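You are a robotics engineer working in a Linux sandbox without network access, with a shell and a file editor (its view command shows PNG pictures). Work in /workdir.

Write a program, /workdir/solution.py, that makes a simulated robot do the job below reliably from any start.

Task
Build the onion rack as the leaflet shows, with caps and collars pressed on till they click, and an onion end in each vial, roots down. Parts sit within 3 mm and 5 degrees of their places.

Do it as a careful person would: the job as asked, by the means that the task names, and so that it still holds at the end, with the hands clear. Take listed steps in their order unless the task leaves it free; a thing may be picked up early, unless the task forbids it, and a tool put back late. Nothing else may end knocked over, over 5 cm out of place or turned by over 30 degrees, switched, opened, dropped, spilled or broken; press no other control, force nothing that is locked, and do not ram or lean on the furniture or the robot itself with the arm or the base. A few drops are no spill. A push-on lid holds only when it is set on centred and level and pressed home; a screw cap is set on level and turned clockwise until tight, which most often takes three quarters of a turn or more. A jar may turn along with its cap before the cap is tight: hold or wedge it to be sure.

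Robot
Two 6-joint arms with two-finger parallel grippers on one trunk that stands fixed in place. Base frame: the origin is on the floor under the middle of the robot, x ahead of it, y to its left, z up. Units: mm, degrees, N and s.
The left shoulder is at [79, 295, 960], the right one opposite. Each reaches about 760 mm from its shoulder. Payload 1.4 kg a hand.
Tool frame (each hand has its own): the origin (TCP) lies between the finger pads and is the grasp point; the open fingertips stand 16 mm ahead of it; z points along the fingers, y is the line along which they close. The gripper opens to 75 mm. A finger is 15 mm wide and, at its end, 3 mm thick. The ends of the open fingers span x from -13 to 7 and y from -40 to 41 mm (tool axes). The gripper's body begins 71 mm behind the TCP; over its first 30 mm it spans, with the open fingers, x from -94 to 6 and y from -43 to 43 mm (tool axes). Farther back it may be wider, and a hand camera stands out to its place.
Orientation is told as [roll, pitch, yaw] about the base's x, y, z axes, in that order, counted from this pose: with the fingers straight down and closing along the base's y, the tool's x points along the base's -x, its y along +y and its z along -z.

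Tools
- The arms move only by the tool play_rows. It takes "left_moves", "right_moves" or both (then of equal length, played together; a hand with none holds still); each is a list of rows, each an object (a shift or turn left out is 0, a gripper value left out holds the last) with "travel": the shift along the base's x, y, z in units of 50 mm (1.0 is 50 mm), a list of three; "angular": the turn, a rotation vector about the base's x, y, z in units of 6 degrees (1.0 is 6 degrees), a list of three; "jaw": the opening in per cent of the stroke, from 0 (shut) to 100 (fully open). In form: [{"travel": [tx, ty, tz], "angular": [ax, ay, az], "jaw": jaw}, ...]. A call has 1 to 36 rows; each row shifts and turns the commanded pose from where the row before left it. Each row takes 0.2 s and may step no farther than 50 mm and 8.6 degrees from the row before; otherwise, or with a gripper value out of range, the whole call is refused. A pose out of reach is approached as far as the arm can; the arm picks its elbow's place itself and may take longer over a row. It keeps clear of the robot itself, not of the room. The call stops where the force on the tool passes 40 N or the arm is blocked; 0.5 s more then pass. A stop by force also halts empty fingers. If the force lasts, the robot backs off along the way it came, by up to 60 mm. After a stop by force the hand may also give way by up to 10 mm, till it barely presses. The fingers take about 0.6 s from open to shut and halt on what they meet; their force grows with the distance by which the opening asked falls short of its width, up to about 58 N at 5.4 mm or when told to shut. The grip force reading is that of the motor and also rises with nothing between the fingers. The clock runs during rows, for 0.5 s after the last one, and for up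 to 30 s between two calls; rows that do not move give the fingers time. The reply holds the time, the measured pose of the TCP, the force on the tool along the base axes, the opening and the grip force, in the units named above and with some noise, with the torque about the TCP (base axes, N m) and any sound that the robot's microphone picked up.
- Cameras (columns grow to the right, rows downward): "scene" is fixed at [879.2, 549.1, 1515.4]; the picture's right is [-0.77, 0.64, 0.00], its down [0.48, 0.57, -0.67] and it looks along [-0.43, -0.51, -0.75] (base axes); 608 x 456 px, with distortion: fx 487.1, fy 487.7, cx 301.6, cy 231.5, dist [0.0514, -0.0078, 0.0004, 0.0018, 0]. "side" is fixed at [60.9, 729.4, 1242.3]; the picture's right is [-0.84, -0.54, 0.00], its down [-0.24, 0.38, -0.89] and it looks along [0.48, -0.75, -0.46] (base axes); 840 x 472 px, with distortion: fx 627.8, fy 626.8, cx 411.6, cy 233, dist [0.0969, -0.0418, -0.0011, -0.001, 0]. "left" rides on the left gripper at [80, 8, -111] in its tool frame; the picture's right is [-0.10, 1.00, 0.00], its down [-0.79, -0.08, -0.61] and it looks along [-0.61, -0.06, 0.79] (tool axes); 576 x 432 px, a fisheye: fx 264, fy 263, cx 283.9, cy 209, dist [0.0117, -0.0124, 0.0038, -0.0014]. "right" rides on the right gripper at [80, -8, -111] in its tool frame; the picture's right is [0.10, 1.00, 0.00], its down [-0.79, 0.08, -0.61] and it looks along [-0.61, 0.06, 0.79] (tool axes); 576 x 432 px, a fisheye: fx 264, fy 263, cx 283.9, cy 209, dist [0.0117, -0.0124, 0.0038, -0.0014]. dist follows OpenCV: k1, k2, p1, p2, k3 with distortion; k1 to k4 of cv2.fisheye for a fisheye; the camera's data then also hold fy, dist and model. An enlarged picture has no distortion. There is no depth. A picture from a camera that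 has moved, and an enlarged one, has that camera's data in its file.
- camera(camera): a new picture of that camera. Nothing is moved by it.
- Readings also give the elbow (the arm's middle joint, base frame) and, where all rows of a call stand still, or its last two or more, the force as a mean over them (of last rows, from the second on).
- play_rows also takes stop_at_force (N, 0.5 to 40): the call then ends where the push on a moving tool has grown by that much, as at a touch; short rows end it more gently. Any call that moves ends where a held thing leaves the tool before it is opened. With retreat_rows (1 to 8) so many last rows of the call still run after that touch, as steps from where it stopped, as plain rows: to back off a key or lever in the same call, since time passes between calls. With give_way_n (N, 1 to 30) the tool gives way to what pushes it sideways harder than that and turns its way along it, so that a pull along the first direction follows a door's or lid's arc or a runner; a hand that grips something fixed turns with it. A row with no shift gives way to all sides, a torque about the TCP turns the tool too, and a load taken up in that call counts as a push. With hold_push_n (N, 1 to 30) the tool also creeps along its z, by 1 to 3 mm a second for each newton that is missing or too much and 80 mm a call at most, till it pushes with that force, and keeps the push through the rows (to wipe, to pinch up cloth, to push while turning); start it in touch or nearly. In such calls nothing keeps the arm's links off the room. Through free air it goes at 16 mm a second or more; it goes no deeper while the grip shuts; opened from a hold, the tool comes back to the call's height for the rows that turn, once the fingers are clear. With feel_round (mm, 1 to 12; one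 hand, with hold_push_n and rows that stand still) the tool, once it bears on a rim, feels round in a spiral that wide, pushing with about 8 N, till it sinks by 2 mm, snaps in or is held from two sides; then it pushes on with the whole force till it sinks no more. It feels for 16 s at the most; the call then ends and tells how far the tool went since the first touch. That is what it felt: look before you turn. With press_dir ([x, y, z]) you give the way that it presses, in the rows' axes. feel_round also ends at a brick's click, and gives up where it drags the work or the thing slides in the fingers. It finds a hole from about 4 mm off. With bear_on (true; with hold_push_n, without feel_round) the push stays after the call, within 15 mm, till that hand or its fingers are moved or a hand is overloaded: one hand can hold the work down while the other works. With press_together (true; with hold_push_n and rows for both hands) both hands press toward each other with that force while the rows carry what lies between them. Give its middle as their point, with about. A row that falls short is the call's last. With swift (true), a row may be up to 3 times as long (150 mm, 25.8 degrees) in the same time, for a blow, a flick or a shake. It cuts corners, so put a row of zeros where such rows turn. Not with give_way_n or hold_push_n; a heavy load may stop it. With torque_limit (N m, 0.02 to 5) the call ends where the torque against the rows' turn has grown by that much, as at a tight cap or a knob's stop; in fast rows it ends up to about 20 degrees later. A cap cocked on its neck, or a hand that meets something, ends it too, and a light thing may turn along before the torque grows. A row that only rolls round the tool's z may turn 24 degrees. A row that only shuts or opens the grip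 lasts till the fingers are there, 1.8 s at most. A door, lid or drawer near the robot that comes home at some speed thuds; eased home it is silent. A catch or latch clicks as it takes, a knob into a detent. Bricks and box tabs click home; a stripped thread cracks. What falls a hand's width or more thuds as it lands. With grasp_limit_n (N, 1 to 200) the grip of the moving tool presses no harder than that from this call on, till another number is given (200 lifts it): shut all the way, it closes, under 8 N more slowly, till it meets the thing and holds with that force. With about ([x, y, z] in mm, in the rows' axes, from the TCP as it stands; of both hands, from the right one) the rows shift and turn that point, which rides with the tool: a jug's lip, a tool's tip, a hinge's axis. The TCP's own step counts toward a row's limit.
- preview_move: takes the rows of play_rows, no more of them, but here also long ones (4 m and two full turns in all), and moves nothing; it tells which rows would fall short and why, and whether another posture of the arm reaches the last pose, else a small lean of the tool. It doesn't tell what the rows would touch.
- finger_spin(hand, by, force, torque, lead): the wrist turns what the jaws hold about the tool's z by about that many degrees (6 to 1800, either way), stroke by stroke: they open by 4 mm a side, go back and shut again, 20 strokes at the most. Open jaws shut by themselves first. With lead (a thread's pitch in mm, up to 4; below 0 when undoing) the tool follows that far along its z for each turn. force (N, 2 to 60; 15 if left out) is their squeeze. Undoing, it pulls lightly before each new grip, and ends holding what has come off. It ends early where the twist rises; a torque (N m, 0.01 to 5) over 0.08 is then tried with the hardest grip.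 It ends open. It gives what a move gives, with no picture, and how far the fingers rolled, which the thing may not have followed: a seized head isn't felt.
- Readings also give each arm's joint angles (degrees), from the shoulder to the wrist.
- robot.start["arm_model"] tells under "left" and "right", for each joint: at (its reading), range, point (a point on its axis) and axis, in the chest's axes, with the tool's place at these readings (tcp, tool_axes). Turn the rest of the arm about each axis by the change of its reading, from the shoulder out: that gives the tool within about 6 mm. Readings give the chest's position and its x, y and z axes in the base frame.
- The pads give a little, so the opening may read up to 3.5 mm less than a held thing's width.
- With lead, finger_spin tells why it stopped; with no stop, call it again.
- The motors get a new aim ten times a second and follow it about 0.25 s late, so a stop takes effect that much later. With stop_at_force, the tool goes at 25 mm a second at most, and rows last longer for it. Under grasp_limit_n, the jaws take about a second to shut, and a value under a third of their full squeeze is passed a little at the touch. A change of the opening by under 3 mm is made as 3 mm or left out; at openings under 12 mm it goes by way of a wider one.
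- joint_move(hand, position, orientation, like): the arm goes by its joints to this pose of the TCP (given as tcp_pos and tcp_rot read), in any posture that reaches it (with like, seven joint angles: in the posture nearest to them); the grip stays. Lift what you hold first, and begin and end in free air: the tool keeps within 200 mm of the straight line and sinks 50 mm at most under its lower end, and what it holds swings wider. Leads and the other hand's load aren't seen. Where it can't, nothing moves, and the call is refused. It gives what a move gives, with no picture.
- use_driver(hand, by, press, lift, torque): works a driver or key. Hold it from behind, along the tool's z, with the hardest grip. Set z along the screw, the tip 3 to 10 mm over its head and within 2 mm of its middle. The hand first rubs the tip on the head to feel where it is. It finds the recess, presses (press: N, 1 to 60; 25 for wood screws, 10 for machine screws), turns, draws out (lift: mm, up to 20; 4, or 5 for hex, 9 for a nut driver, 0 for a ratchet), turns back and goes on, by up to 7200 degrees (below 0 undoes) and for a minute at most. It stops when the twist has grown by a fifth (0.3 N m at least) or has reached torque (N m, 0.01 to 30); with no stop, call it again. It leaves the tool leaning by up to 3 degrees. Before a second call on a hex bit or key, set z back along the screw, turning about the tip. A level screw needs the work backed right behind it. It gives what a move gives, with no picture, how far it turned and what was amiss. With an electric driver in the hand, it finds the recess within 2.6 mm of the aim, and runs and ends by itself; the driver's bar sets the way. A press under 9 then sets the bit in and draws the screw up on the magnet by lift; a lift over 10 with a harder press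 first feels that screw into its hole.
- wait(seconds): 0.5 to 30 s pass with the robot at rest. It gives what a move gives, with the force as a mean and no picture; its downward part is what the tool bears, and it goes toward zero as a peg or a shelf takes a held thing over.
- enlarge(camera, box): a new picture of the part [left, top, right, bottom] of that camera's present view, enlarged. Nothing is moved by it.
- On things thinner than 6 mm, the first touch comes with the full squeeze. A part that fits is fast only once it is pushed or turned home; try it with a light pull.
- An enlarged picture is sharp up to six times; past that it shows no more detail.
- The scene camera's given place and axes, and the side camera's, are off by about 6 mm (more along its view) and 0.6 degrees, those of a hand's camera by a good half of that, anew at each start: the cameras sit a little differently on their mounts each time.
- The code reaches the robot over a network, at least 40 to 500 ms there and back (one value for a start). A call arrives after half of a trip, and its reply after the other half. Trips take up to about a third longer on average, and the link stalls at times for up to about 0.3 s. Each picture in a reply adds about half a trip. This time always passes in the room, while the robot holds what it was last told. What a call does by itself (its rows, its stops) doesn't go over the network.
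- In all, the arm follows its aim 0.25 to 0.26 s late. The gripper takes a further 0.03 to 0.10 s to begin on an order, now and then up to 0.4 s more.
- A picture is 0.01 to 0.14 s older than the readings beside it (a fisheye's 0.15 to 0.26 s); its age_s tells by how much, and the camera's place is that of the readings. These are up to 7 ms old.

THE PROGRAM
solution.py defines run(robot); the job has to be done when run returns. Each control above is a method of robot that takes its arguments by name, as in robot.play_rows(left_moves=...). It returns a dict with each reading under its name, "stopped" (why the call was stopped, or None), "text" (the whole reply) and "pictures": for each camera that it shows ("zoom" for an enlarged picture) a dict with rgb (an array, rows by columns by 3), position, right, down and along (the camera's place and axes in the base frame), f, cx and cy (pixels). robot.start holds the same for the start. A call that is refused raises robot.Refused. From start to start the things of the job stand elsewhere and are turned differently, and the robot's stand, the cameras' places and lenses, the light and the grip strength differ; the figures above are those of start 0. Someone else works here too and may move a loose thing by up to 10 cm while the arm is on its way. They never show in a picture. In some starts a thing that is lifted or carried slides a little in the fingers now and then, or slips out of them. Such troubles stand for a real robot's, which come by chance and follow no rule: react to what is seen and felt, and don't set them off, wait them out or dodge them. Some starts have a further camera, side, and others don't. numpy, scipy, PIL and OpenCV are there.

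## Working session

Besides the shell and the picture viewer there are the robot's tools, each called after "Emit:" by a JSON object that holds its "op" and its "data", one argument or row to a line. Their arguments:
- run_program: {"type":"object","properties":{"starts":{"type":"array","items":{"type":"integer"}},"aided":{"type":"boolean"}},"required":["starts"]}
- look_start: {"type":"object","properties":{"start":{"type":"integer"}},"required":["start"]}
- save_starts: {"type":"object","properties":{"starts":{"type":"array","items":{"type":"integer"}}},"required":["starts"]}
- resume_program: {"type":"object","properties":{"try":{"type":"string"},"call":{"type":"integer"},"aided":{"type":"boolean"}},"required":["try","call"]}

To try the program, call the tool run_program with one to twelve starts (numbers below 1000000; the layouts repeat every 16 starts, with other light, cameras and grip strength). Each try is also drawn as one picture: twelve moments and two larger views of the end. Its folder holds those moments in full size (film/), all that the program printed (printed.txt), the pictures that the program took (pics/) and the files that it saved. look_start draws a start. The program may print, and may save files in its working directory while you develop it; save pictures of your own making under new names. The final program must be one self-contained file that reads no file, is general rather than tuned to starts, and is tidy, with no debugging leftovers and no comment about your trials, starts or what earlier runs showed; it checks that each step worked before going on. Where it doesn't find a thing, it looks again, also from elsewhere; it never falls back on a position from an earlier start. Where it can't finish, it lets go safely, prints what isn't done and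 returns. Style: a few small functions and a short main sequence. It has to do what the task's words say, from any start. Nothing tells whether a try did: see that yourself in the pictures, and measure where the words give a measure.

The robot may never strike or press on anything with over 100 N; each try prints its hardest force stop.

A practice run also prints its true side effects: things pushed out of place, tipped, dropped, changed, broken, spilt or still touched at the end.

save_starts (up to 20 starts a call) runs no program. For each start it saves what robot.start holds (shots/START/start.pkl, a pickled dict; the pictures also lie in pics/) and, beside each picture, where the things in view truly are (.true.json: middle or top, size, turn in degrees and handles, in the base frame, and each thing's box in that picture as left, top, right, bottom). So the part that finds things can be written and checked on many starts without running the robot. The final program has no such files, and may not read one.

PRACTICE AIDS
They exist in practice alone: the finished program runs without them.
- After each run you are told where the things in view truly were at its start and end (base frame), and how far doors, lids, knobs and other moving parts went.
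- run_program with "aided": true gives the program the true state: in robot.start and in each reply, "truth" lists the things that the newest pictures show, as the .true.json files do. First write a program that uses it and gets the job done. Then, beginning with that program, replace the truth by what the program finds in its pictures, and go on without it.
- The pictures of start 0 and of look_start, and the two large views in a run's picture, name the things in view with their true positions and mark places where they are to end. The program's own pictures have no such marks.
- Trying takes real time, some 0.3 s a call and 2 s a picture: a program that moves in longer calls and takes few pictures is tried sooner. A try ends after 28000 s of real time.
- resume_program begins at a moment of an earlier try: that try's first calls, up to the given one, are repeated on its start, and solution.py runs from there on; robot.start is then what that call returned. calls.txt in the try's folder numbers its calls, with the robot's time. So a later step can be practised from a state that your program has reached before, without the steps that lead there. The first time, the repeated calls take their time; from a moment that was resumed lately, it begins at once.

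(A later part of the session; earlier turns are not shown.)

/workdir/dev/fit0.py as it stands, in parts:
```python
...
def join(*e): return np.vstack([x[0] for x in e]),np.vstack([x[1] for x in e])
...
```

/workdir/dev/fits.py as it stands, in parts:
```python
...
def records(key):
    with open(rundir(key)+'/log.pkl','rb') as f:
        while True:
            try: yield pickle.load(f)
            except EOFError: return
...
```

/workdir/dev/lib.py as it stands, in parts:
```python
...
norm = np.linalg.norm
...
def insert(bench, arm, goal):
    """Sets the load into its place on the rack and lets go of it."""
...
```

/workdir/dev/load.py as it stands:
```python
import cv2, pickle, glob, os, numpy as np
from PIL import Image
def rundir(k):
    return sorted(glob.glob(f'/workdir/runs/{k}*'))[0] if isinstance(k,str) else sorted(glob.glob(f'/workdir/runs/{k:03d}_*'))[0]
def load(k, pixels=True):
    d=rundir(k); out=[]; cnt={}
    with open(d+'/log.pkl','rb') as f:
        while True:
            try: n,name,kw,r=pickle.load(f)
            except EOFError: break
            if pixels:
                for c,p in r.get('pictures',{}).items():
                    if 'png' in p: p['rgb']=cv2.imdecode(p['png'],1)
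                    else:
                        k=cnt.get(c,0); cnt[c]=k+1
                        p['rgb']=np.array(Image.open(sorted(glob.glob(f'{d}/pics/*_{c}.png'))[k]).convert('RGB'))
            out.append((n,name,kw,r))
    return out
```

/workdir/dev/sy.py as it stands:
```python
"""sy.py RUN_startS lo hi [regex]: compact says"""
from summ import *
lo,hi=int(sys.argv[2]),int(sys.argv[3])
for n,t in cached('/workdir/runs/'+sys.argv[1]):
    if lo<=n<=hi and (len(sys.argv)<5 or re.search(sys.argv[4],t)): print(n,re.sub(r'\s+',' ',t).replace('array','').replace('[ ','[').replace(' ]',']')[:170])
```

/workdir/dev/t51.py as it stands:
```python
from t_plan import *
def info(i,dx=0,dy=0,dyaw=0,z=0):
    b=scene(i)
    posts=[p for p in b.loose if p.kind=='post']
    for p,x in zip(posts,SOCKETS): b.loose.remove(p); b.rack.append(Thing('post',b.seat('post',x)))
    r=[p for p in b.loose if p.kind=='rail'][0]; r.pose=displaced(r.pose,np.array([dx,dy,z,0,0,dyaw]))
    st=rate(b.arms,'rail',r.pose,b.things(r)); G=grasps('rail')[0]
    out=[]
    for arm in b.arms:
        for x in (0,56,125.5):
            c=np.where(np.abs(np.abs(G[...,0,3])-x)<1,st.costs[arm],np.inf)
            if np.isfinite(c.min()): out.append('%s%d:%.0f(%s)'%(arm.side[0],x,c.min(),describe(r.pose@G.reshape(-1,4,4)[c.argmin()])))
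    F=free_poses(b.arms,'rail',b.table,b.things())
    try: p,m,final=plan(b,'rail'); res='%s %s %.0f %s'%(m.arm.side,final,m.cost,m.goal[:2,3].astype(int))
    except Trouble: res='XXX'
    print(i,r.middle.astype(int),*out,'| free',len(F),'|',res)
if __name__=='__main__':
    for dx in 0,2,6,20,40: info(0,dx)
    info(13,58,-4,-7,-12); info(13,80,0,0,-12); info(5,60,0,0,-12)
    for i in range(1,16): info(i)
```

```bash
cd /workdir/dev; export OMP_NUM_THREADS=1 OPENBLAS_NUM_THREADS=1; grep -n -E "grasp_limit|'onion': Grip" ../old/src_d/* ../runs/020_*/solution.py ../runs/021_*/solution.py | cut -c1-210 | sort -u -t: -k3 | head; cat > t78.py <<'E'
from t51 import *
from fits import records
import os,re,collections
shown=0
for key in sorted(os.listdir('/workdir/runs')):
    if not re.match(sys.argv[1],key): continue
    o=[]
    for n,name,kw,r in records(key):
        if name=='play_rows':
            side='left' if 'left_moves' in kw else 'right'
            if 'grasp_limit_n' in kw and (kw[side+'_moves'][0]['jaw']>0 or kw['grasp_limit_n']<40):
                o.append('%s%s%.1f/%.0f'%('^' if r[side+'_tcp_pos'][2]>840 else '',side[0],r[side+'_finger_gap'],r[side+'_grip_force']))
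                if r[side+'_grip_force']>50 and not shown: shown=1; print(kw[side+'_moves'][0],len(kw[side+'_moves']),kw['grasp_limit_n'],r.get('text','')[:500])
    print(key[:3],key[-3:],*o)
E
python t78.py '035|032_start13[0-4]|019_start4[0-3]'
```

```text
../runs/021_start41/solution.py:1684:                arm.play([arm.target] * 2, gap=28 - rep, grasp_limit_n=200)
../runs/021_start41/solution.py:1683:                arm.play([arm.target] * 4, gap=gap, grasp_limit_n=limit); show('')
../runs/020_start40/solution.py:1685:            arm.play([arm.target] * 3, gap=28, grasp_limit_n=200)
../runs/020_start40/solution.py:1682:            arm.play([arm.target] * 4, gap=gap, grasp_limit_n=limit); show('L%s G%s t%.1f' % (limit, gap, arm.reply['clock'] - t))
../runs/020_start40/solution.py:1686:        arm.play([arm.target] * 4, gap=10.4, grasp_limit_n=200); show('G10.4')
../runs/021_start41/solution.py:1686:        arm.play([arm.target] * 4, gap=8.6, grasp_limit_n=200); show('G8.6')
../old/src_d/5_plan.py:17:    'onion': Grip(28, 4, ROUND, [(0, 80, 0, z, 11, cost) for z, cost in ((9, 0), (11.5, 0.5), (13, 1), (14, 2))]),
../old/src_d/8_handle.py:43:    arm.play([arm.target] * 6, gap=0, grasp_limit_n=grip.force)
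019 t40 r10.5/7 r9.9/23 r9.9/26 r10.2/7 l9.9/21 r10.5/6 r9.9/23 r10.5/4 r10.5/7 l10.2/6
019 t41 r10.1/7 r9.8/32 r10.5/7 r10.5/7 r10.5/4 r9.8/27
019 t42 r12.6/7 r10.0/20 r20.4/6 r12.2/7 r10.7/3 r10.4/7
019 t43 r10.3/7 r9.8/25 r10.3/7 r10.1/21 r13.9/6 r13.7/7 r10.1/21
032 130
032 131 r10.3/13 l10.3/11 r10.2/10 l10.3/13 r10.1/11 l10.4/11 r10.2/12 l10.3/10
032 132 r10.3/10 r10.3/9 r10.3/10 r10.1/26
032 133 r9.8/30 r10.1/29 r10.1/29 r10.1/30 r10.1/29 r10.1/30 r10.1/13 r10.3/12
032 134 r10.3/28 r10.4/11 r10.4/10 r10.3/8
{'travel': [0.0, 0.0, 0.0], 'angular': [0.0, 0.0, 0.0], 'jaw': 12.0} 6 200 clock: 880.4
left_tcp_pos: [501.0, 24.5, 884.8]
left_tcp_rot: [-0.6, -27.6, -42.4]
left_ft_force: [0.0, -0.1, 2.0]
left_mean force: [1.1, -0.03, 2.32]
left_torque: [0.04, 0.13, -0.02]
left_finger_gap: 8.6
left_grip_force: 59.9
left_joint angles: [31.0, 42.8, 0.0, 68.8, 41.3, 84.1, -10.2]
left_elbow: [231.1, 196.8, 1154.0]
right_tcp_pos: [267.2, -372.1, 999.5]
right_tcp_rot: [0.0, 3.2, -0.8]
right_ft_force: [-1.6, 1.0, -1.4]
right_mean force: [-3.16, 1.45, -2.19]
right_torque: [0.04, -0.04, 0.04]
035 172 r10.2/14 r10.6/11 r10.6/11 r10.6/10 ^l9.9/6 ^l8.6/60 ^l10.2/1 ^l9.2/7 ^l9.6/5 ^r9.6/6
035 173 r10.3/9 r10.3/9 r10.6/8 l10.3/8 r10.6/9 l10.3/8 ^r9.6/4 ^r8.9/53 ^r8.9/54
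035 174 r10.4/11 r10.1/28 r10.1/12 r10.4/12 ^l8.6/56 ^l10.1/2 ^l8.6/56 ^l8.6/56 ^l9.7/26 ^l8.6/56 ^l8.6/56 ^r9.7/6 ^r9.0/56 ^r8.6/56 ^r9.0/57
035 175 r9.9/25 r9.9/25 r9.9/26 r9.9/24 l10.1/26 ^l9.7/7 ^l9.0/51 ^l9.0/24
035 177 r10.4/14 r10.4/11 r10.5/10 r10.5/9 ^l8.8/59 ^l8.8/59 ^r9.7/5 ^r8.8/59 ^r8.8/59 ^r8.8/59
035 181 r10.4/8 r10.4/8 r10.2/9 r10.4/12 r10.1/10 r10.2/13 r10.2/10 r10.4/12 ^l9.4/8 ^l9.8/4 ^l8.8/60 ^l8.6/60 ^l9.0/28 ^l8.6/60 ^r9.6/7 ^r9.9/0 ^r9.0/60 ^r9.0/60
```

```bash
cd /workdir/dev; python sy.py 035_start174 0 9999 'TRUE\?' | head -2 | cut -c1-40; cd ..; cp solution.py /tmp/sol_dev.py; cat > solution.py <<'E'
import numpy as np
def run(robot):
    side='left'
    def rows(n,jaw,d=(0,0,0),**k):
        return robot.play_rows(**{side+'_moves':[{'travel':(np.array(d)/50/n).tolist(),'jaw':100*jaw/75}]*n},**k)
    r=robot.start; yaw=np.radians(r[side+'_tcp_rot'][2]); y=np.array([-np.sin(yaw),np.cos(yaw),0]); p0=np.array(r[side+'_tcp_pos'])
    def onion(r):
        T=[t for t in r.get('truth',[]) if 'onion' in t['name']]
        t=min(T,key=lambda t:np.linalg.norm(np.subtract(t['centre'],p0)[:2])); return '%.1f/%d'%((np.array(t['centre'])-p0)@y,t['tilt'])
    V={'9':[(9,200)],'9L10':[(9,10)],'9L7':[(9,7)],'0L7':[(0,7)],'13,9':[(13,200),(9,200)],'12.2,9':[(12.2,200),(9,200)],'16,12.5,9':[(16,200),(12.5,200),(9,200)],'13,0L7':[(13,200),(0,7)],'9L20':[(9,20)]}
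    sign=1; rows(2,28,-2.5*y)
    for name,steps in V.items():
        out=[]
        for rep in range(4):
            rows(3,28,sign*6*y,grasp_limit_n=200) ; sign=-sign; s=[]
            for gap,limit in steps:
                r=rows(6,gap,grasp_limit_n=limit); s.append('%.1f/%.0f'%(r[side+'_finger_gap'],r[side+'_grip_force']))
            r=rows(3,28,grasp_limit_n=200); out.append('h%.1f '%((np.array(r[side+'_tcp_pos'])-p0)@y)+' '.join(s)+' o'+onion(r))
        print(name,' | '.join(out))
E
grep -n -E "^(4[5-9][0-9]) " runs/035_start174/calls.txt | sed -n 1,0p; python - <<'E'
import sys; sys.path.insert(0,'/workdir/dev')
import pickle
with open('/workdir/runs/035_start174/log.pkl','rb') as f:
    while True:
        n,name,kw,r=pickle.load(f)
        if name=='play_rows' and 'grasp_limit_n' in kw and 'left_moves' in kw and r['left_tcp_pos'][2]>860 and kw['left_moves'][0]['jaw']==12: print(n,r['clock']); break
E
grep -E " (8[0-9][0-9])\.[0-9] s" runs/035_start174/calls.txt | awk '$1>425 && $1<460' | tr '\n' ';' | cut -c1-700
```

```text
453  TRUE? l 0 x 84 pitch 20 shares 0.62
460  TRUE? l 0 x 84 pitch 20 shares 0.60
450:450 818.3 s enlarge
457 836.1
437 802.3 s play_rows;438 802.4 s enlarge;439 802.5 s enlarge;440 804.6 s play_rows;441 804.7 s enlarge;442 804.9 s enlarge;443 806.7 s play_rows;444 807.9 s play_rows;445 810.0 s play_rows;446 813.8 s play_rows;447 814.8 s play_rows;448 816.0 s play_rows;449 818.2 s play_rows;450 818.3 s enlarge;451 824.4 s play_rows;452 829.4 s play_rows;453 829.5 s enlarge;454 831.7 s play_rows;455 833.1 s play_rows;456 834.4 s play_rows;457 836.1 s play_rows;458 837.6 s play_rows;459 839.8 s play_rows;
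```

```bash
cd /workdir && cat build.sh && ls dev | head -100 && cat solution.py | head -80
```

```text
#!/bin/bash
# usage: build.sh [extra dev files...]  -> solution.py ; dev/lib.py holds the sources alone
cd /workdir; cat src/*.py > dev/lib.py; cat dev/lib.py "$@" > solution.py; python3 -m py_compile solution.py
bench_check.py
bench_pick.py
bench_sight.py
cal1.py
cal2.py
cal_004_start0.pkl
cal_004_start4.pkl
cam0.py
cases.py
dbg.py
exp1.py
exp10.py
exp11.py
exp2.py
exp3.py
exp4.py
exp5.py
exp6.py
exp7.py
exp8.py
exp9.py
exp_fall.py
exp_onion.py
exp_perch.py
exp_perch2.py
exp_rail.py
find.py
fit0.py
fits.py
hooks.py
kin.py
lib.py
load.py
logger.py
mkcases.py
mksight.py
plot.py
pp.py
says.py
summ.py
sy.py
t1.py
t10.py
t11.py
t12.py
t13.py
t14.py
t15.py
t16.py
t17.py
t18.py
t19.py
t2.py
t20.py
t21.py
t22.py
t23.py
t24.py
t25.py
t26.py
t27.py
t28.py
t29.py
t3.py
t30.py
t31.py
t32.py
t33.py
t34.py
t35.py
t36.py
t37.py
t38.py
t39.py
t4.py
t40.py
t41.py
t42.py
t43.py
t44.py
t45.py
t46.py
t47.py
t48.py
t49.py
t5.py
t50.py
t51.py
t52.py
t53.py
t54.py
t6.py
t60.py
t61.py
t62.py
t63.py
t64.py
t65.py
t66.py
t67.py
import numpy as np
def run(robot):
    side='left'
    def rows(n,jaw,d=(0,0,0),**k):
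        return robot.play_rows(**{side+'_moves':[{'travel':(np.array(d)/50/n).tolist(),'jaw':100*jaw/75}]*n},**k)
    r=robot.start; yaw=np.radians(r[side+'_tcp_rot'][2]); y=np.array([-np.sin(yaw),np.cos(yaw),0]); p0=np.array(r[side+'_tcp_pos'])
    def onion(r):
        T=[t for t in r.get('truth',[]) if 'onion' in t['name']]
        t=min(T,key=lambda t:np.linalg.norm(np.subtract(t['centre'],p0)[:2])); return '%.1f/%d'%((np.array(t['centre'])-p0)@y,t['tilt'])
    V={'9':[(9,200)],'9L10':[(9,10)],'9L7':[(9,7)],'0L7':[(0,7)],'13,9':[(13,200),(9,200)],'12.2,9':[(12.2,200),(9,200)],'16,12.5,9':[(16,200),(12.5,200),(9,200)],'13,0L7':[(13,200),(0,7)],'9L20':[(9,20)]}
    sign=1; rows(2,28,-2.5*y)
    for name,steps in V.items():
        out=[]
        for rep in range(4):
            rows(3,28,sign*6*y,grasp_limit_n=200) ; sign=-sign; s=[]
            for gap,limit in steps:
                r=rows(6,gap,grasp_limit_n=limit); s.append('%.1f/%.0f'%(r[side+'_finger_gap'],r[side+'_grip_force']))
            r=rows(3,28,grasp_limit_n=200); out.append('h%.1f '%((np.array(r[side+'_tcp_pos'])-p0)@y)+' '.join(s)+' o'+onion(r))
        print(name,' | '.join(out))
```

```bash
cd /workdir && cat src/8_handle.py
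```

```text
# ---------------------------------------------------------------- handling parts

SEEN = 0.4  # the share of its edges by which a thing counts as seen
# Some parts go straight down into their places. After a miss, the aim is nudged along the camera's line of sight, where
# it is least sure. The others are drawn in sideways, and after a miss that way is swung round.
NUDGES = {'rail': 2, 'cap': 2.5, 'onion': 6}
ATTEMPTS = [(0, 0), (0, 0), (40, -1), (-40, 1), (0, -2)]
# How a part may have swung about the line of the grip, how it may have rolled, and how loosely it sits otherwise.
LOOSENESS = {'rail': (range(-5, 36, 5), (0, -2, 2, -4, 4), [3, 3, 1, 1.5, 1.5, 2]),
             'onion': ([0], [0], [3, 0.5, 1, 1, 1, 0.2])}


def look_round(arm, things, margin=12):
    return arm.look(None if things[0].kind == 'rail' else np.vstack([thing.skin for thing in things]), margin)


def lift(arm, height):
    arm.glide(raised(arm.pose, height), 10)
    arm.rest()


def attainable(arm, pose, things):
    return arm.solve(pose)[1] > -2 and room(pose, hand_balls(arm.gap), things).min() > -4


def line_up(bench, arm, part, grasp):
    """Brings the open fingers down round a loose part, and looks at it twice on the way."""
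    others = bench.things(part)
    yaw = 0.01 if GRIPS[part.kind].headings is ROUND and tilt_of(part.pose) < 45 else 4
    flat = part.kind in STANDS and room(part.pose @ grasp, hand_balls(0), []).min() < 4
    travel(arm, raised(part.pose @ grasp, 45), bench.things())
    for heights, reach, turns in ([22], 16, yaws_of(part)), ([9, -3 * flat], 3, [0]):
        view = look_round(arm, [part], 8 + 1.5 * reach)
        if refit(view, [part], others, shift(part.middle), [6, 6, 2, 0.3, 0.3, yaw], reach, turns, SEEN) < SEEN:
            raise Trouble(f'the {part.kind} is not where it was seen')
        if not attainable(arm, raised(part.pose @ grasp, 2), others):
            raise Trouble(f'the {part.kind} cannot be gripped as planned')
        arm.descend(part.pose @ grasp, heights)


def squeeze(arm, grip):
    arm.play([arm.target] * 6, gap=grip.shut, grasp_limit_n=200 if grip.shut else 60)


def pick(bench, arm, part, grasp):
    """Grips a loose part and lifts it."""
    grip = GRIPS[part.kind]
    by_end = abs(grasp[0, 3]) > 100
    gap = FULL_GAP if by_end else grip.gap
    bench.make_room(arm)
    arm.jaw = 100 * gap / FULL_GAP
    line_up(bench, arm, part, grasp)
    error = gap_between(np.eye(4), inv(arm.pose) @ part.pose @ grasp)
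    squeeze(arm, grip)
    if not arm.grips or all(abs(arm.gap + 1.5 - hold[4]) > 3.5 for hold in grip.holds):
        arm.play([arm.target] * 2, gap=gap)
        lift(arm, 35)
        raise Trouble(f'the fingers did not close properly on the {part.kind}')
    if part.kind == 'rail':  # the pads turn it square to themselves
        grasp = displaced(grasp, np.r_[0, 0, 0, -wrap(yaw_of(grasp @ turn('z', 90)), 180) * Z])
    arm.load, arm.source = Thing(part.kind, twist(error * [1, 0, 1, 0, 1, 0]) @ inv(grasp)), part.pose
    bench.loose.remove(part)
    lift(arm, 30)


def release(arm):
    arm.relax()
    kind, arm.load = arm.load.kind, None
    arm.play([arm.target] * 2, gap=max(GRIPS[kind].gap, arm.gap + 15))
    lift(arm, 35)


def look_at_load(arm, view, others):
    """Corrects the load's pose in the hand from a picture, and tells whether it is seen. It turns most easily about
    the line of the grip, but a slim onion does not show that to the camera."""
    tool = view.pose @ inv(arm.mount)
    swings, rolls, spread = LOOSENESS.get(arm.load.kind, (range(-20, 21, 5), [0], [3, 3, 1, 1, 1, 2]))
    guesses = [arm.load.moved(tool @ twist(np.r_[0, 0, 0, roll * arm.load.pose[:3, 1]])) for roll in rolls]
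    pivot = tool @ shift(0, 0, 8) @ turn('x', 90)
    shares = [refit(view, [guess], others, pivot, spread, 7, swings) for guess in guesses]
    best = np.argmax(shares - 0.03 * np.abs(rolls))
    if shares[best] >= SEEN:
        arm.load.pose = inv(tool) @ guesses[best].pose
    return shares[best] >= SEEN


def tool_for(arm, goal, height=0, aside=(0, 0, 0), spin=(0, 0, 0)):
    """The tool's pose that has the load's foot at a height over its goal, moved aside and turned about that foot."""
    return displaced(raised(goal, height), np.r_[aside, spin]) @ inv(arm.load.pose)


def set_down(bench, arm, goal):
    """Puts the load down on the table, under a pose just over it."""
    travel(arm, tool_for(arm, goal, 25), bench.things())
    look_at_load(arm, look_round(arm, [arm.held]), bench.things())
    arm.descend(tool_for(arm, goal), [10, 3])
    arm.rest()
    arm.bear([(tool_for(arm, goal, -3), -1 * Z, 4)], np.zeros(3))
    bench.loose.append(Thing(arm.load.kind, raised(goal, -3)))
    release(arm)


def put_away(bench, arm):
    """Puts the load down wherever that is easiest, or else back where it came from, leaning no more than the way it
    sits in the hand demands."""
    kind, grip, skin = arm.load.kind, GRIPS[arm.load.kind], Thing(arm.load.kind, np.eye(4)).skin
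    poses = free_poses([arm], kind, lies(kind, arm.source), bench.table, bench.things()) or [raised(arm.source, 3)]
    poses = (np.array(poses)[:, None] @ turn('z', grip.headings[:, 0] - grip.headings[0, 0])).reshape(-1, 4, 4)
    bench.make_room(arm)
    for lean in 0, 12, -12, 25, -25, 45, -45:
        goals = poses @ twist(np.r_[0, 0, 0, lean * arm.load.pose[1, :3]])
        goals[:, 2, 3] += carry(poses, skin)[..., 2].min(1) - carry(goals, skin)[..., 2].min(1)
        costs = strain(arm, raised(goals, 3) @ inv(arm.load.pose), grip.gap, bench.things())
        if np.isfinite(costs).any():
            set_down(bench, arm, goals[costs.argmin()])
            bench.loose[-1].pose = raised(poses[costs.argmin()], -3)
            return
    raise Trouble(f'there is no room to put the {kind} down')


def sight(bench, arm, goal, reach):
    """Corrects what is known of the load and of the rack by a look at both. Returns where the goal, which is given in
    the base's axes, then lies."""
    kind, seat = arm.load.kind, SEATS[arm.load.kind]
    mouth = Thing('mouth', raised(bench.rack[0].pose @ goal, seat.mouth), [(28, 28, 0, -10, 0)])
    view = look_round(arm, [arm.held, mouth])
    if not look_at_load(arm, view, bench.rack):
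        raise Trouble(f'the {kind} is not in the hand as it was gripped')
    if kind == 'onion':
        view = look_round(arm, [mouth], 80)
    pivot, spread = shift(mouth.pose[:3, 3]), [4, 4, 3, 0.5, 0.5, 1]
    share = refit(view, bench.rack, [arm.held], pivot, spread, reach, (0, -1.5, 1.5), SEEN)
    if share < SEEN and (kind != 'onion' or view.shows(view.project(mouth.skin)).mean() > 0.7):
        raise Trouble('the rack is not where it was seen')
    place = bench.rack[0].pose @ goal
    if not attainable(arm, tool_for(arm, place, max(0, seat.free - 3)), bench.things()):
        raise Trouble(f'the {kind} cannot be put in as it now sits in the hand')
    return place


def height_over(arm, goal):
    """How far the load's highest end is over its goal."""
    return (arm.held.skin - Thing(arm.load.kind, goal).skin)[:, 2].max()


def way_in(arm, goal, swing):
    """The level direction in which the load's foot is drawn into its hole, or zeros if it is to go straight down."""
    if arm.load.kind in NUDGES:
        return np.zeros(3)
    way = turn('z', swing)[:3, :3] @ (arm.foot - goal)[:3, 3] * [1, 1, 0]
    if arm.load.kind == 'post':
        way = max((goal[:3, :3] @ [a, b, 0] for a in (-1, 1) for b in (-1, 1)), key=way.dot) * [1, 1, 0]
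    return way / norm(way)


def slanted(arm, goal, way, height):
    """The tool's pose that has the load's foot at a height, a little short of its hole, its leading edge dipped."""
    return tool_for(arm, goal, height, -7 * way, 8 * np.cross(Z, way))


def enter(arm, goal, way):
    """Lowers the load's foot into the mouth of its hole. A dipped edge is drawn against the hole's wall first."""
    seat = SEATS[arm.load.kind]
    start = slanted(arm, goal, way, seat.mouth)
    arm.descend(start, [9, 4.5])
    arm.rest()
    if way.any():
        steps = [(start, -2 * Z, 4), (raised(shift(7 * way) @ start, -1), 2 * way - 2.5 * Z, 6),
                 (tool_for(arm, goal, seat.mouth - 3), 1.5 * way - 2.5 * Z, 5)]
    else:
        steps = [(raised(start, -3), 0 * Z, 3)]
    arm.bear(steps + [(tool_for(arm, goal, max(0, seat.mouth - 12)), -2 * Z, 4)], arm.load.pose[:3, 3])
    return height_over(arm, goal) < seat.entered


def sink(arm, goal):
    """Lowers a part that has entered its hole, and rocks it about the hole's mouth if it catches."""
    seat = SEATS[arm.load.kind]
    mouth = shift(goal[:3, 3] + (seat.mouth - 6) * Z)
    for rock in 0, 2, 3.5:
        steps, height = [], height_over(arm, goal)
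        if rock:
            for angle in np.arange(20) * 40:
                cone = twist(np.r_[0, 0, 0, min(1, angle / 360) * rock * turn('z', angle)[:3, 0]])
                steps.append((mouth @ cone @ inv(mouth) @ tool_for(arm, goal, height - 3), -2.5 * Z, 1))
        elif height > seat.drop + 25:
            steps.append((tool_for(arm, goal, seat.drop + 14), 0 * Z, 10))
        push = 0 if seat.drop else -2
        arm.bear(steps + [(tool_for(arm, goal, seat.drop + 2), push * Z, 5)], arm.load.pose[:3, 3])
        if height_over(arm, goal) < seat.free:
            return True
    return False


def press(arm, goal):
    """Presses the load home, harder and harder until it clicks."""
    foot, pose = arm.load.pose[:3, 3], arm.pose
    for force in 12, 19, 26, 32:
        if arm.clicks or not arm.bear([(pose, -force * Z, 4), (pose, -force * Z, 2)], foot):
            break
    arm.bear([(pose, -2 * Z, 5)], foot)
    return arm.clicks > 0


def check_seat(bench, arm, part):
    """Looks at a part that has been put in. Counts it to the rack or, if it is not seated, to the loose parts."""
    place = inv(bench.rack[0].pose) @ part.pose
    for search in ([0.5, 0.5, 4, 2, 2, 0.5], 8), ASKEW:
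        view = look_round(arm, [part])
        sure = refit(view, bench.rack, [part], shift(part.middle), [3, 3, 2, 0.5, 0.5, 1], 5, least=SEEN) > 0.5
        part.pose = bench.rack[0].pose @ place
        seen = Thing(part.kind, part.pose)
        share = refit(view, [seen], bench.rack, shift(part.pose[:3, 3]), *search)
        if sure and share > 0.55 and norm(seen.middle - part.middle) < (6 if part.kind == 'onion' else 3.5):
            return bench.rack.append(part)
        lift(arm, 20)
    if not sure or share < 0.65:
        raise Trouble(f'the {part.kind} is not to be seen in its place')
    bench.loose.append(seen)


def insert(bench, arm, goal):
    """Sets the load into its place on the rack and lets go of it."""
    kind, seat, place = arm.load.kind, SEATS[arm.load.kind], goal
    goal = inv(bench.rack[0].pose) @ goal
    arm.clicks = 0
    travel(arm, slanted(arm, place, way_in(arm, place, 0), seat.hover), bench.things())
    for attempt, (swing, nudge) in enumerate(ATTEMPTS):
        way, aside = way_in(arm, place, swing), shift(nudge * NUDGES.get(kind, 0) * np.cross(arm.pose[:3, 1], Z))
        if attempt:
            arm.glide(slanted(arm, aside @ place, way, seat.hover), 10)
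        place = sight(bench, arm, goal, 10 if kind == 'onion' else 18)
        arm.descend(slanted(arm, aside @ place, way, seat.mouth), [(seat.hover - seat.mouth) / 2 + 1])
        place = sight(bench, arm, goal, 4)
        if (enter(arm, aside @ place, way) or arm.clicks) and (sink if seat.free else press)(arm, place):
            release(arm)
            part = Thing(kind, place)
            return check_seat(bench, arm, part) if seat.free else bench.rack.append(part)
        arm.relax()
        lift(arm, seat.mouth + 16 - height_over(arm, place))
    raise Trouble(f'the {kind} does not go into its place')


def stands_true(bench, arm, onion):
    """Looks whether an onion stands upright in the middle of its vial, along the line in which the fingers close."""
    view = look_round(arm, [onion])
    sure = refit(view, bench.rack, (), shift(onion.middle), [4, 4, 3, 0.5, 0.5, 1], 10, (0, -1.5, 1.5), SEEN) > 0.5
    seen, opaque = Thing('onion', onion.pose), [part for part in bench.rack if part.kind not in ('vial', 'onion')]
    share = refit(view, [seen], opaque, shift(onion.middle), [2, 2, 1, 3, 3, 0.01], 3)
    off, lean = np.array([seen.middle - onion.middle, seen.pose[:3, 2] - onion.pose[:3, 2]]) @ arm.pose[:3, 1]
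    return sure and share > SEEN and abs(off) < 1.5 and abs(np.degrees(lean)) < 2.5


def straighten(bench, onion, heading):
    """Pinches an onion's top lightly over the middle of its vial till, seen from a heading, it stands true."""
    bench.set_rack(bench.rack[0].pose)
    grip, headings = GRIPS['onion'], heading + yaw_of(inv(onion.pose) @ bench.rack[0].pose) + np.array([[0], [180]])
    pinches = (tool_pose([0, 0, 113], headings, np.arange(10, 61, 5)) @ shift(0, 0, -8)).reshape(-1, 4, 4)
    costs = {arm: strain(arm, onion.pose @ pinches, grip.gap, bench.things(onion)) for arm in bench.arms}
    arm = min(costs, key=lambda arm: costs[arm].min())
    if not np.isfinite(costs[arm].min()):
        return False
    pinch = pinches[costs[arm].argmin()]
    bench.make_room(arm)
    arm.jaw = 100 * grip.gap / FULL_GAP
    travel(arm, raised(onion.pose @ pinch, 38), bench.things())
    for _ in range(4):
        if stands_true(bench, arm, onion):
            return True
        arm.descend(onion.pose @ pinch, [20, 8, 0])
        squeeze(arm, grip)
        arm.play([arm.target] * 2, gap=grip.gap)
        lift(arm, 38)
    return stands_true(bench, arm, onion)
```

```bash
cd /workdir && cat src/9_job.py
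```

```text
# ---------------------------------------------------------------- the job

DETOUR = 8
QUARTERS = [(450, 250), (450, -300), (620, -200), (620, 150)]


def plan(bench, kind):
    """The easiest next move for a loose part of a kind: the part, the move, and whether it ends on the rack. One that
    is caught on the rack goes first. If no grasp suits both ends of its way, a part is first put down elsewhere."""
    arms, things, drop = bench.arms, bench.things(), SEATS[kind].drop
    starts = {part: rate(arms, kind, part.pose, bench.things(part)) for part in bench.loose if part.kind == kind}
    if not starts:
        raise Trouble(f'no loose {kind} is to be seen')
    caught = [part for part in starts if bench.carries(part)]
    starts = {part: starts[part] for part in caught or starts}
    ends = [rate(arms, kind, raised(bench.seat(kind, x), drop), bench.things(*caught)) for x in bench.vacant(kind)]
    options = []
    for (part, start), end in product(starts.items(), ends):
        move = best_move(kind, start, end)
        options.append((move.cost, part, move._replace(goal=raised(move.goal, -drop)), True))
    if min(option[0] for option in options) > 3 * DETOUR:
        for pose in free_poses(arms, kind, any(lies(kind, part.pose) for part in starts), bench.table, things):
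            stop = rate(arms, kind, pose, things)
            onward = min(best_move(kind, stop, end).cost for end in ends)
            for part, start in starts.items():
                move = best_move(kind, start, stop)
                options.append((move.cost + onward + DETOUR, part, move, False))
    cost, *choice = min(options, key=lambda option: option[0])
    if not np.isfinite(cost):
        raise Trouble(f'no hand can take the next {kind} to its place')
    return choice


def advance(bench, kind):
    """Makes the next move with a part of a kind, and remembers the tool's pose if that goes wrong."""
    bench.set_rack(bench.rack[0].pose)
    part, move, final = plan(bench, kind)
    pose = part.pose @ move.grasp
    try:
        pick(bench, move.arm, part, move.grasp)
        pose = move.goal @ move.grasp
        (insert if final else set_down)(bench, move.arm, move.goal)
    except Trouble:
        move.arm.mishaps.append(pose)
        bench.focus = pose[:2, 3]
        raise


def empty_hands(bench):
    for arm in bench.arms:
        if arm.load:
            put_away(bench, arm)


def install(bench, kind):
    """Puts all parts of a kind onto the rack. After each mishap it looks round again."""
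    for attempt in range(6 + 3 * len(SEATS[kind].places)):
        try:
            if bench.focus is not None:
                look_again(bench, kind)
                empty_hands(bench)
            if bench.vacant(kind):
                advance(bench, kind)
            if not bench.vacant(kind):
                return
        except Trouble as trouble:
            print(f'Looking again: {trouble}.')
            if bench.focus is None:
                bench.focus = QUARTERS[attempt % 4]
    raise Trouble(f'not every {kind} could be put in')


def true_up(bench):
    """Makes sure, from two sides, that each onion stands upright in the middle of its vial."""
    onions = [part for part in bench.rack if part.kind == 'onion']
    if not all([straighten(bench, onion, heading) for heading, onion in product((45, 135), onions)]):
        raise Trouble('an onion is not seen to stand upright in the middle of its vial')


def run(robot):
    bench = Bench(robot)
    try:
        survey(bench)
        for kind in SEATS:
            install(bench, kind)
        true_up(bench)
        print('The rack is built.')
    except (Trouble, robot.Refused) as trouble:
        missing = [f'{len(bench.vacant(kind))} x {kind}' for kind in SEATS if bench.vacant(kind)]
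        print(f'Not done, because {trouble}. Still to be put in: {", ".join(missing) or "nothing"}.')
        with suppress(Trouble, robot.Refused):
            empty_hands(bench)
    for arm in bench.arms:
        with suppress(Trouble, robot.Refused):
            park(arm, bench.things())
```

```bash
cd /workdir && cp -r src old/src_l && ls old
```

```text
src_a
src_b
src_c
src_d
src_e
src_f
src_g
src_h
src_i
src_j
src_k
src_l
```

Emit:
{"op": "resume_program", "data": {
  "try": "035_start174",
  "call": 456,
  "aided": true
}}

```text
start 174: the program ran to its end; ended at 1043 s after 129 calls; force stops 0; side effects: none; picture: runs/036_start174/film.png
truly, at the start (base frame, mm): slate base middle [462.0, -95.0, 754.0], turned 95.0 degrees; square post middle [527.0, 219.0, 780.0], turned -2.0 degrees; square post middle [368.0, 40.0, 780.0], turned 171.0 degrees; vial rail middle [638.0, -103.0, 758.0], turned -89.0 degrees; growing vial middle [356.0, 309.0, 784.0], turned 100.0 degrees; green onion end middle [524.0, -336.0, 759.0], turned -124.0 degrees; growing vial middle [335.0, 125.0, 784.0], turned -64.0 degrees; green onion end middle [502.0, -370.0, 759.0], turned -124.0 degrees; growing vial middle [385.0, 247.0, 784.0], turned -82.0 degrees; green onion end middle [479.0, -403.0, 759.0], turned -124.0 degrees; growing vial middle [497.0, 124.0, 784.0], turned -168.0 degrees; green onion end middle [457.0, -436.0, 759.0], turned -124.0 degrees; post cap middle [544.0, 115.0, 749.0], turned 90.0 degrees; post cap middle [635.0, 148.0, 749.0], turned 133.0 degrees; vial collar middle [349.0, -241.0, 749.0], turned 19.0 degrees; vial collar middle [325.0, -486.0, 749.0], turned 158.0 degrees
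truly, at the end (base frame, mm): slate base middle [462.0, -95.0, 754.0], turned 95.0 degrees; square post middle [450.0, 37.0, 794.0], turned 5.0 degrees; square post middle [474.0, -226.0, 794.0], turned 94.0 degrees; vial rail middle [463.0, -94.0, 818.0], turned -85.0 degrees; growing vial middle [470.0, -179.0, 798.0], turned 25.0 degrees; green onion end middle [471.0, -177.0, 826.0], turned -43.0 degrees; growing vial middle [465.0, -123.0, 798.0], turned -96.0 degrees; green onion end middle [461.0, -65.0, 826.0], turned -132.0 degrees; growing vial middle [460.0, -67.0, 798.0], turned -126.0 degrees; green onion end middle [466.0, -121.0, 826.0], turned -137.0 degrees; growing vial middle [455.0, -11.0, 798.0], turned 178.0 degrees; green onion end middle [455.0, -11.0, 826.0], turned -116.0 degrees; post cap middle [474.0, -226.0, 833.0], turned 34.0 degrees; post cap middle [450.0, 37.0, 833.0], turned 119.0 degrees; vial collar middle [465.0, -123.0, 845.0], turned 33.0 degrees; vial collar middle [470.0, -179.0, 845.0], turned -162.0 degrees
9 h1.1 8.6/56 o-10.2/0 | h-1.5 8.6/56 o-11.7/0 | h1.5 8.6/56 o-11.7/0 | h-0.4 8.6/56 o-10.9/0
9L10 h2.7 8.6/56 o-9.5/0 | h-0.2 9.0/45 o-10.3/0 | h3.8 9.7/10 o-8.9/0 | h1.6 8.6/56 o-8.9/0
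9L7 h5.8 9.7/10 o-7.4/0 | h3.3 9.0/56 o-7.4/0 | h6.8 9.7/9 o-7.4/0 | h4.7 9.0/56 o-6.8/0
0L7 h8.3 9.7/9 o-7.4/1 | h5.7 9.7/12 o-7.4/0 | h7.7 9.7/9 o-7.4/0 | h4.7 9.7/7 o-6.7/1
13,9 h7.2 13.0/0 9.0/56 o-6.7/0 | h4.1 13.0/0 9.7/9 o-6.7/0 | h6.0 12.6/0 9.0/56 o-6.7/0 | h2.3 13.0/0 9.7/9 o-8.2/1
12.2,9 h4.8 12.6/0 9.0/56 o-7.4/0 | h1.0 11.9/0 9.7/6 o-10.3/0 | h4.4 11.9/0 9.7/9 o-9.6/0 | h2.3 12.6/0 9.0/56 o-9.6/0
16,12.5,9 h6.6 15.8/0 13.0/0 9.7/9 o-7.4/0 | h4.3 15.8/0 12.6/0 9.0/56 o-7.4/0 | h7.7 15.8/0 13.0/0 9.7/9 o-7.4/0 | h5.1 15.8/0 12.6/0 9.0/55 o-7.4/0
13,0L7 h8.6 13.0/0 9.7/9 o-6.8/0 | h5.5 12.6/0 9.4/28 o-8.2/0 | h8.8 13.3/0 9.7/7 o-7.4/0 | h6.3 12.6/0 9.4/29 o-6.8/1
9L20 h7.2 9.0/56 o-6.8/0 | h5.0 9.0/56 o-7.4/0 | h7.2 9.0/56 o-7.4/0 | h3.0 9.7/9 o-8.9/0
```

```bash
cd /workdir; cat src/2_parts.py
```

```text
# ---------------------------------------------------------------- the parts

TABLE, TABLE_WIDTH = 740.0, 935
SOCKETS, WELLS = (-132, 132), (-84, -28, 28, 84)
# A part is a stack of boxes and cylinders, each (half length, half width, radius, bottom, top), from its foot up.
SHAPES = {
    'base': [(155, 45, 0, 0, 28)],
    'rail': [(152, 25, 0, 0, 12)],
    'post': [(12.8, 12.8, 0, 0.2, 57.8), (0, 0, 6, 58, 77), (0, 0, 4, 77, 80)],
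    'cap': [(0, 0, 12, 0, 17.8)],
    'vial': [(0, 0, 16, 0, 88)],
    'collar': [(0, 0, 12.3, 0, 7), (0, 0, 17, 7, 19)],
    'onion': [(0, 0, 4.4, 0, 120), (0, 0, 0.1, 120, 135)],
    'leaflet': [(1, 212, 0, 0, 300)],
}
# Openings in a part's top, each (place along x, half side, radius).
HOLES = {
    'base': [(x, 13.5, 0) for x in SOCKETS] + [(x, 0, 16.7) for x in WELLS],
    'rail': [(x, 0, 6.6) for x in SOCKETS] + [(x, 0, 16.7) for x in WELLS],
    'collar': [(0, 0, 12)],
}
# An onion's outline from its roots up, and the rings that show in a vial's glass, as (radius, height).
ONION = [(5.2, 0.3), (5, 4), (3.2, 8.9), (5.7, 12.3), (6.4, 20.4), (5.5, 40), (5.1, 70), (4.75, 122.6), (2.6, 124.3),
         (2.45, 129), (0.7, 135)]
VIAL = [(16, 4.2), (13.5, 4.2), (16, 88), (13.5, 87.5)]
# Where the foot is of an onion, or of a fallen post, that lies over the origin.
LYING = {'onion': (-80, 0, 5.5), 'post': (-35, 0, 12.8)}
# In the leaflet's order: each kind's places along the base and its foot's height there. Then, counted from there, the
# heights at which the foot is lined up, meets its hole or peg, has entered, may be let go, and is meant to be let go.
Seat = namedtuple('Seat', 'places height hover mouth entered free drop')
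SEATS = {
    'post': Seat(SOCKETS, 14, 42, 14, 7, 5, 0),
    'rail': Seat((0,), 72, 50, 22, 11.5, 11.5, 0),
    'cap': Seat(SOCKETS, 84, 38, 10, 6, 0, 0),
    'vial': Seat(WELLS, 14, 98, 70, 62, 9, 0),
    'collar': Seat(WELLS, 95, 35, 7, 4, 0, 0),
    'onion': Seat(WELLS, 18, 114, 96, 84, 50, 35),
}


class Thing:
    """A part or an obstacle at a pose."""

    def __init__(self, kind, pose, solids=None):
        self.kind, self.pose, self.solids = kind, pose, solids or SHAPES[kind]
        self.height = self.solids[-1][4]

    @property
    def middle(self):
        return carry(self.pose, [[0, 0, self.height / 2]])[0]

    @property
    def skin(self):
        """Points all round the thing."""
        points = [outline(hx, hy, radius, z, 14)[0] for hx, hy, radius, low, high in self.solids
                  for z in np.linspace(low, high, 2 + int((high - low) / 30))]
        return carry(self.pose, np.vstack(points))

    def moved(self, motion):
        return Thing(self.kind, motion @ self.pose, self.solids)

    def distance(self, points):
        """How far points lie outside the thing."""
        p = carry(inv(self.pose), points)
        best = np.inf
        for hx, hy, radius, low, high in self.solids:
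            dx, dy = np.abs(p[..., 0]) - hx, np.abs(p[..., 1]) - hy
            side = np.hypot(np.maximum(dx, 0), np.maximum(dy, 0)) + np.minimum(np.maximum(dx, dy), 0) - radius
            end = np.maximum(low - p[..., 2], p[..., 2] - high)
            outside = np.hypot(np.maximum(side, 0), np.maximum(end, 0))
            best = np.minimum(best, outside + np.minimum(np.maximum(side, end), 0))
        return best

    def hides(self, eye, points, margin):
        """Which points the thing, grown by the margin, hides from the eye, or each from its own eye."""
        start = carry(inv(self.pose), np.atleast_2d(eye))
        ray = carry(inv(self.pose), points) - start + 1e-9
        hidden = np.zeros(len(points), bool)
        for hx, hy, radius, low, high in self.solids:
            a = (np.array([-hx - radius, -hy - radius, low]) - margin - start) / ray
            b = (np.array([hx + radius, hy + radius, high]) + margin - start) / ray
            enter, leave = np.minimum(a, b).max(1), np.maximum(a, b).min(1)
            if radius:
                length = (ray[:, :2] ** 2).sum(1)
                nearest = -(ray * start)[:, :2].sum(1) / length
                chord = nearest ** 2 - ((start[:, :2] ** 2).sum(1) - (radius + margin) ** 2) / length
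                half = np.sqrt(np.maximum(chord, 0))
                enter, leave = np.maximum(enter, nearest - half), np.minimum(leave, nearest + half)
            hidden |= (enter < leave) & (enter < 1) & (leave > 0)
        return hidden

    def edges(self, eye):
        """Points on the edges that the thing shows to the eye, and the edges' directions there."""
        ex, ey, _ = carry(inv(self.pose), [eye])[0] + 1e-9
        points, directions = joined(self.lines(ex, ey))
        shown = ~self.hides(eye, carry(self.pose, points), -0.15)
        lines = [(points[shown], directions[shown])]
        if self.kind == 'vial':
            lines += [outline(0, 0, radius, z, 3 if z < 10 else 2) for radius, z in VIAL]
            lines += [segment((*side, 8), (*side, 86), 2.5) for side in flanks(13.5, ex, ey)]
        points, directions = joined(lines)
        return carry(self.pose, points), directions @ self.pose[:3, :3].T

    def lines(self, ex, ey):
        """The thing's edges and its outline from one side, in its own axes."""
        if self.kind == 'onion':
            return [outline(0, 0, 4.7, 0, 2)] + [segment((*a * side, low), (*b * side, high), 3)
                    for side in flanks(1, ex, ey) for (a, low), (b, high) in zip(ONION, ONION[1:])]
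        step = 5.0 if self.kind in ('base', 'rail') else 2.0
        lines = [outline(half, half, radius, self.height, step, x) for x, half, radius in HOLES.get(self.kind, [])]
        for hx, hy, radius, low, high in self.solids:
            if self.kind != 'vial':
                lines.append(outline(hx, hy, radius, high, step))
            if self.kind != 'base':
                corners = flanks(radius, ex, ey) if radius else [(hx, hy), (-hx, hy), (-hx, -hy), (hx, -hy)]
                lines += [segment((*corner, low), (*corner, high), 2.0) for corner in corners]
                lines.append(outline(hx, hy, radius, low, step))
        return lines


def joined(pieces):
    return [np.vstack(column) for column in zip(*pieces)]


def flanks(radius, ex, ey):
    """The two points of a circle that make its outline, seen from a point in its plane."""
    angles = np.arctan2(ey, ex) + np.array([-1, 1]) * np.arccos(min(1, radius / np.hypot(ex, ey)))
    return radius * np.c_[np.cos(angles), np.sin(angles)]


def resting(kind, yaw, lying):
    """A part's pose where it stands or lies over the origin."""
    return turn('z', yaw) @ (shift(LYING[kind]) @ turn('y', 90) if lying else np.eye(4))


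def lies(kind, pose):
    return kind == 'onion' or kind in LYING and tilt_of(pose) > 45


def level(pose):
    """The pose stood upright on the table."""
    return shift(*pose[:2, 3], TABLE) @ turn('z', yaw_of(pose))


def segment(a, b, step):
    a, b = np.array(a, float), np.array(b, float)
    count = max(3, int(norm(b - a) / step))
    return a + np.outer((np.arange(count) + 0.5) / count, b - a), np.tile((b - a) / norm(b - a), (count, 1))


def outline(hx, hy, radius, z, step, x=0):
    """Points and directions round a level circle or rectangle."""
    if radius:
        a = np.linspace(0, 2 * np.pi, max(12, int(2 * np.pi * radius / step)), endpoint=False)
        return np.c_[x + radius * np.cos(a), radius * np.sin(a), z + 0 * a], np.c_[-np.sin(a), np.cos(a), 0 * a]
    corners = [(x + hx, hy, z), (x - hx, hy, z), (x - hx, -hy, z), (x + hx, -hy, z)]
    return joined(segment(corners[i - 1], corners[i], step) for i in range(4))
```

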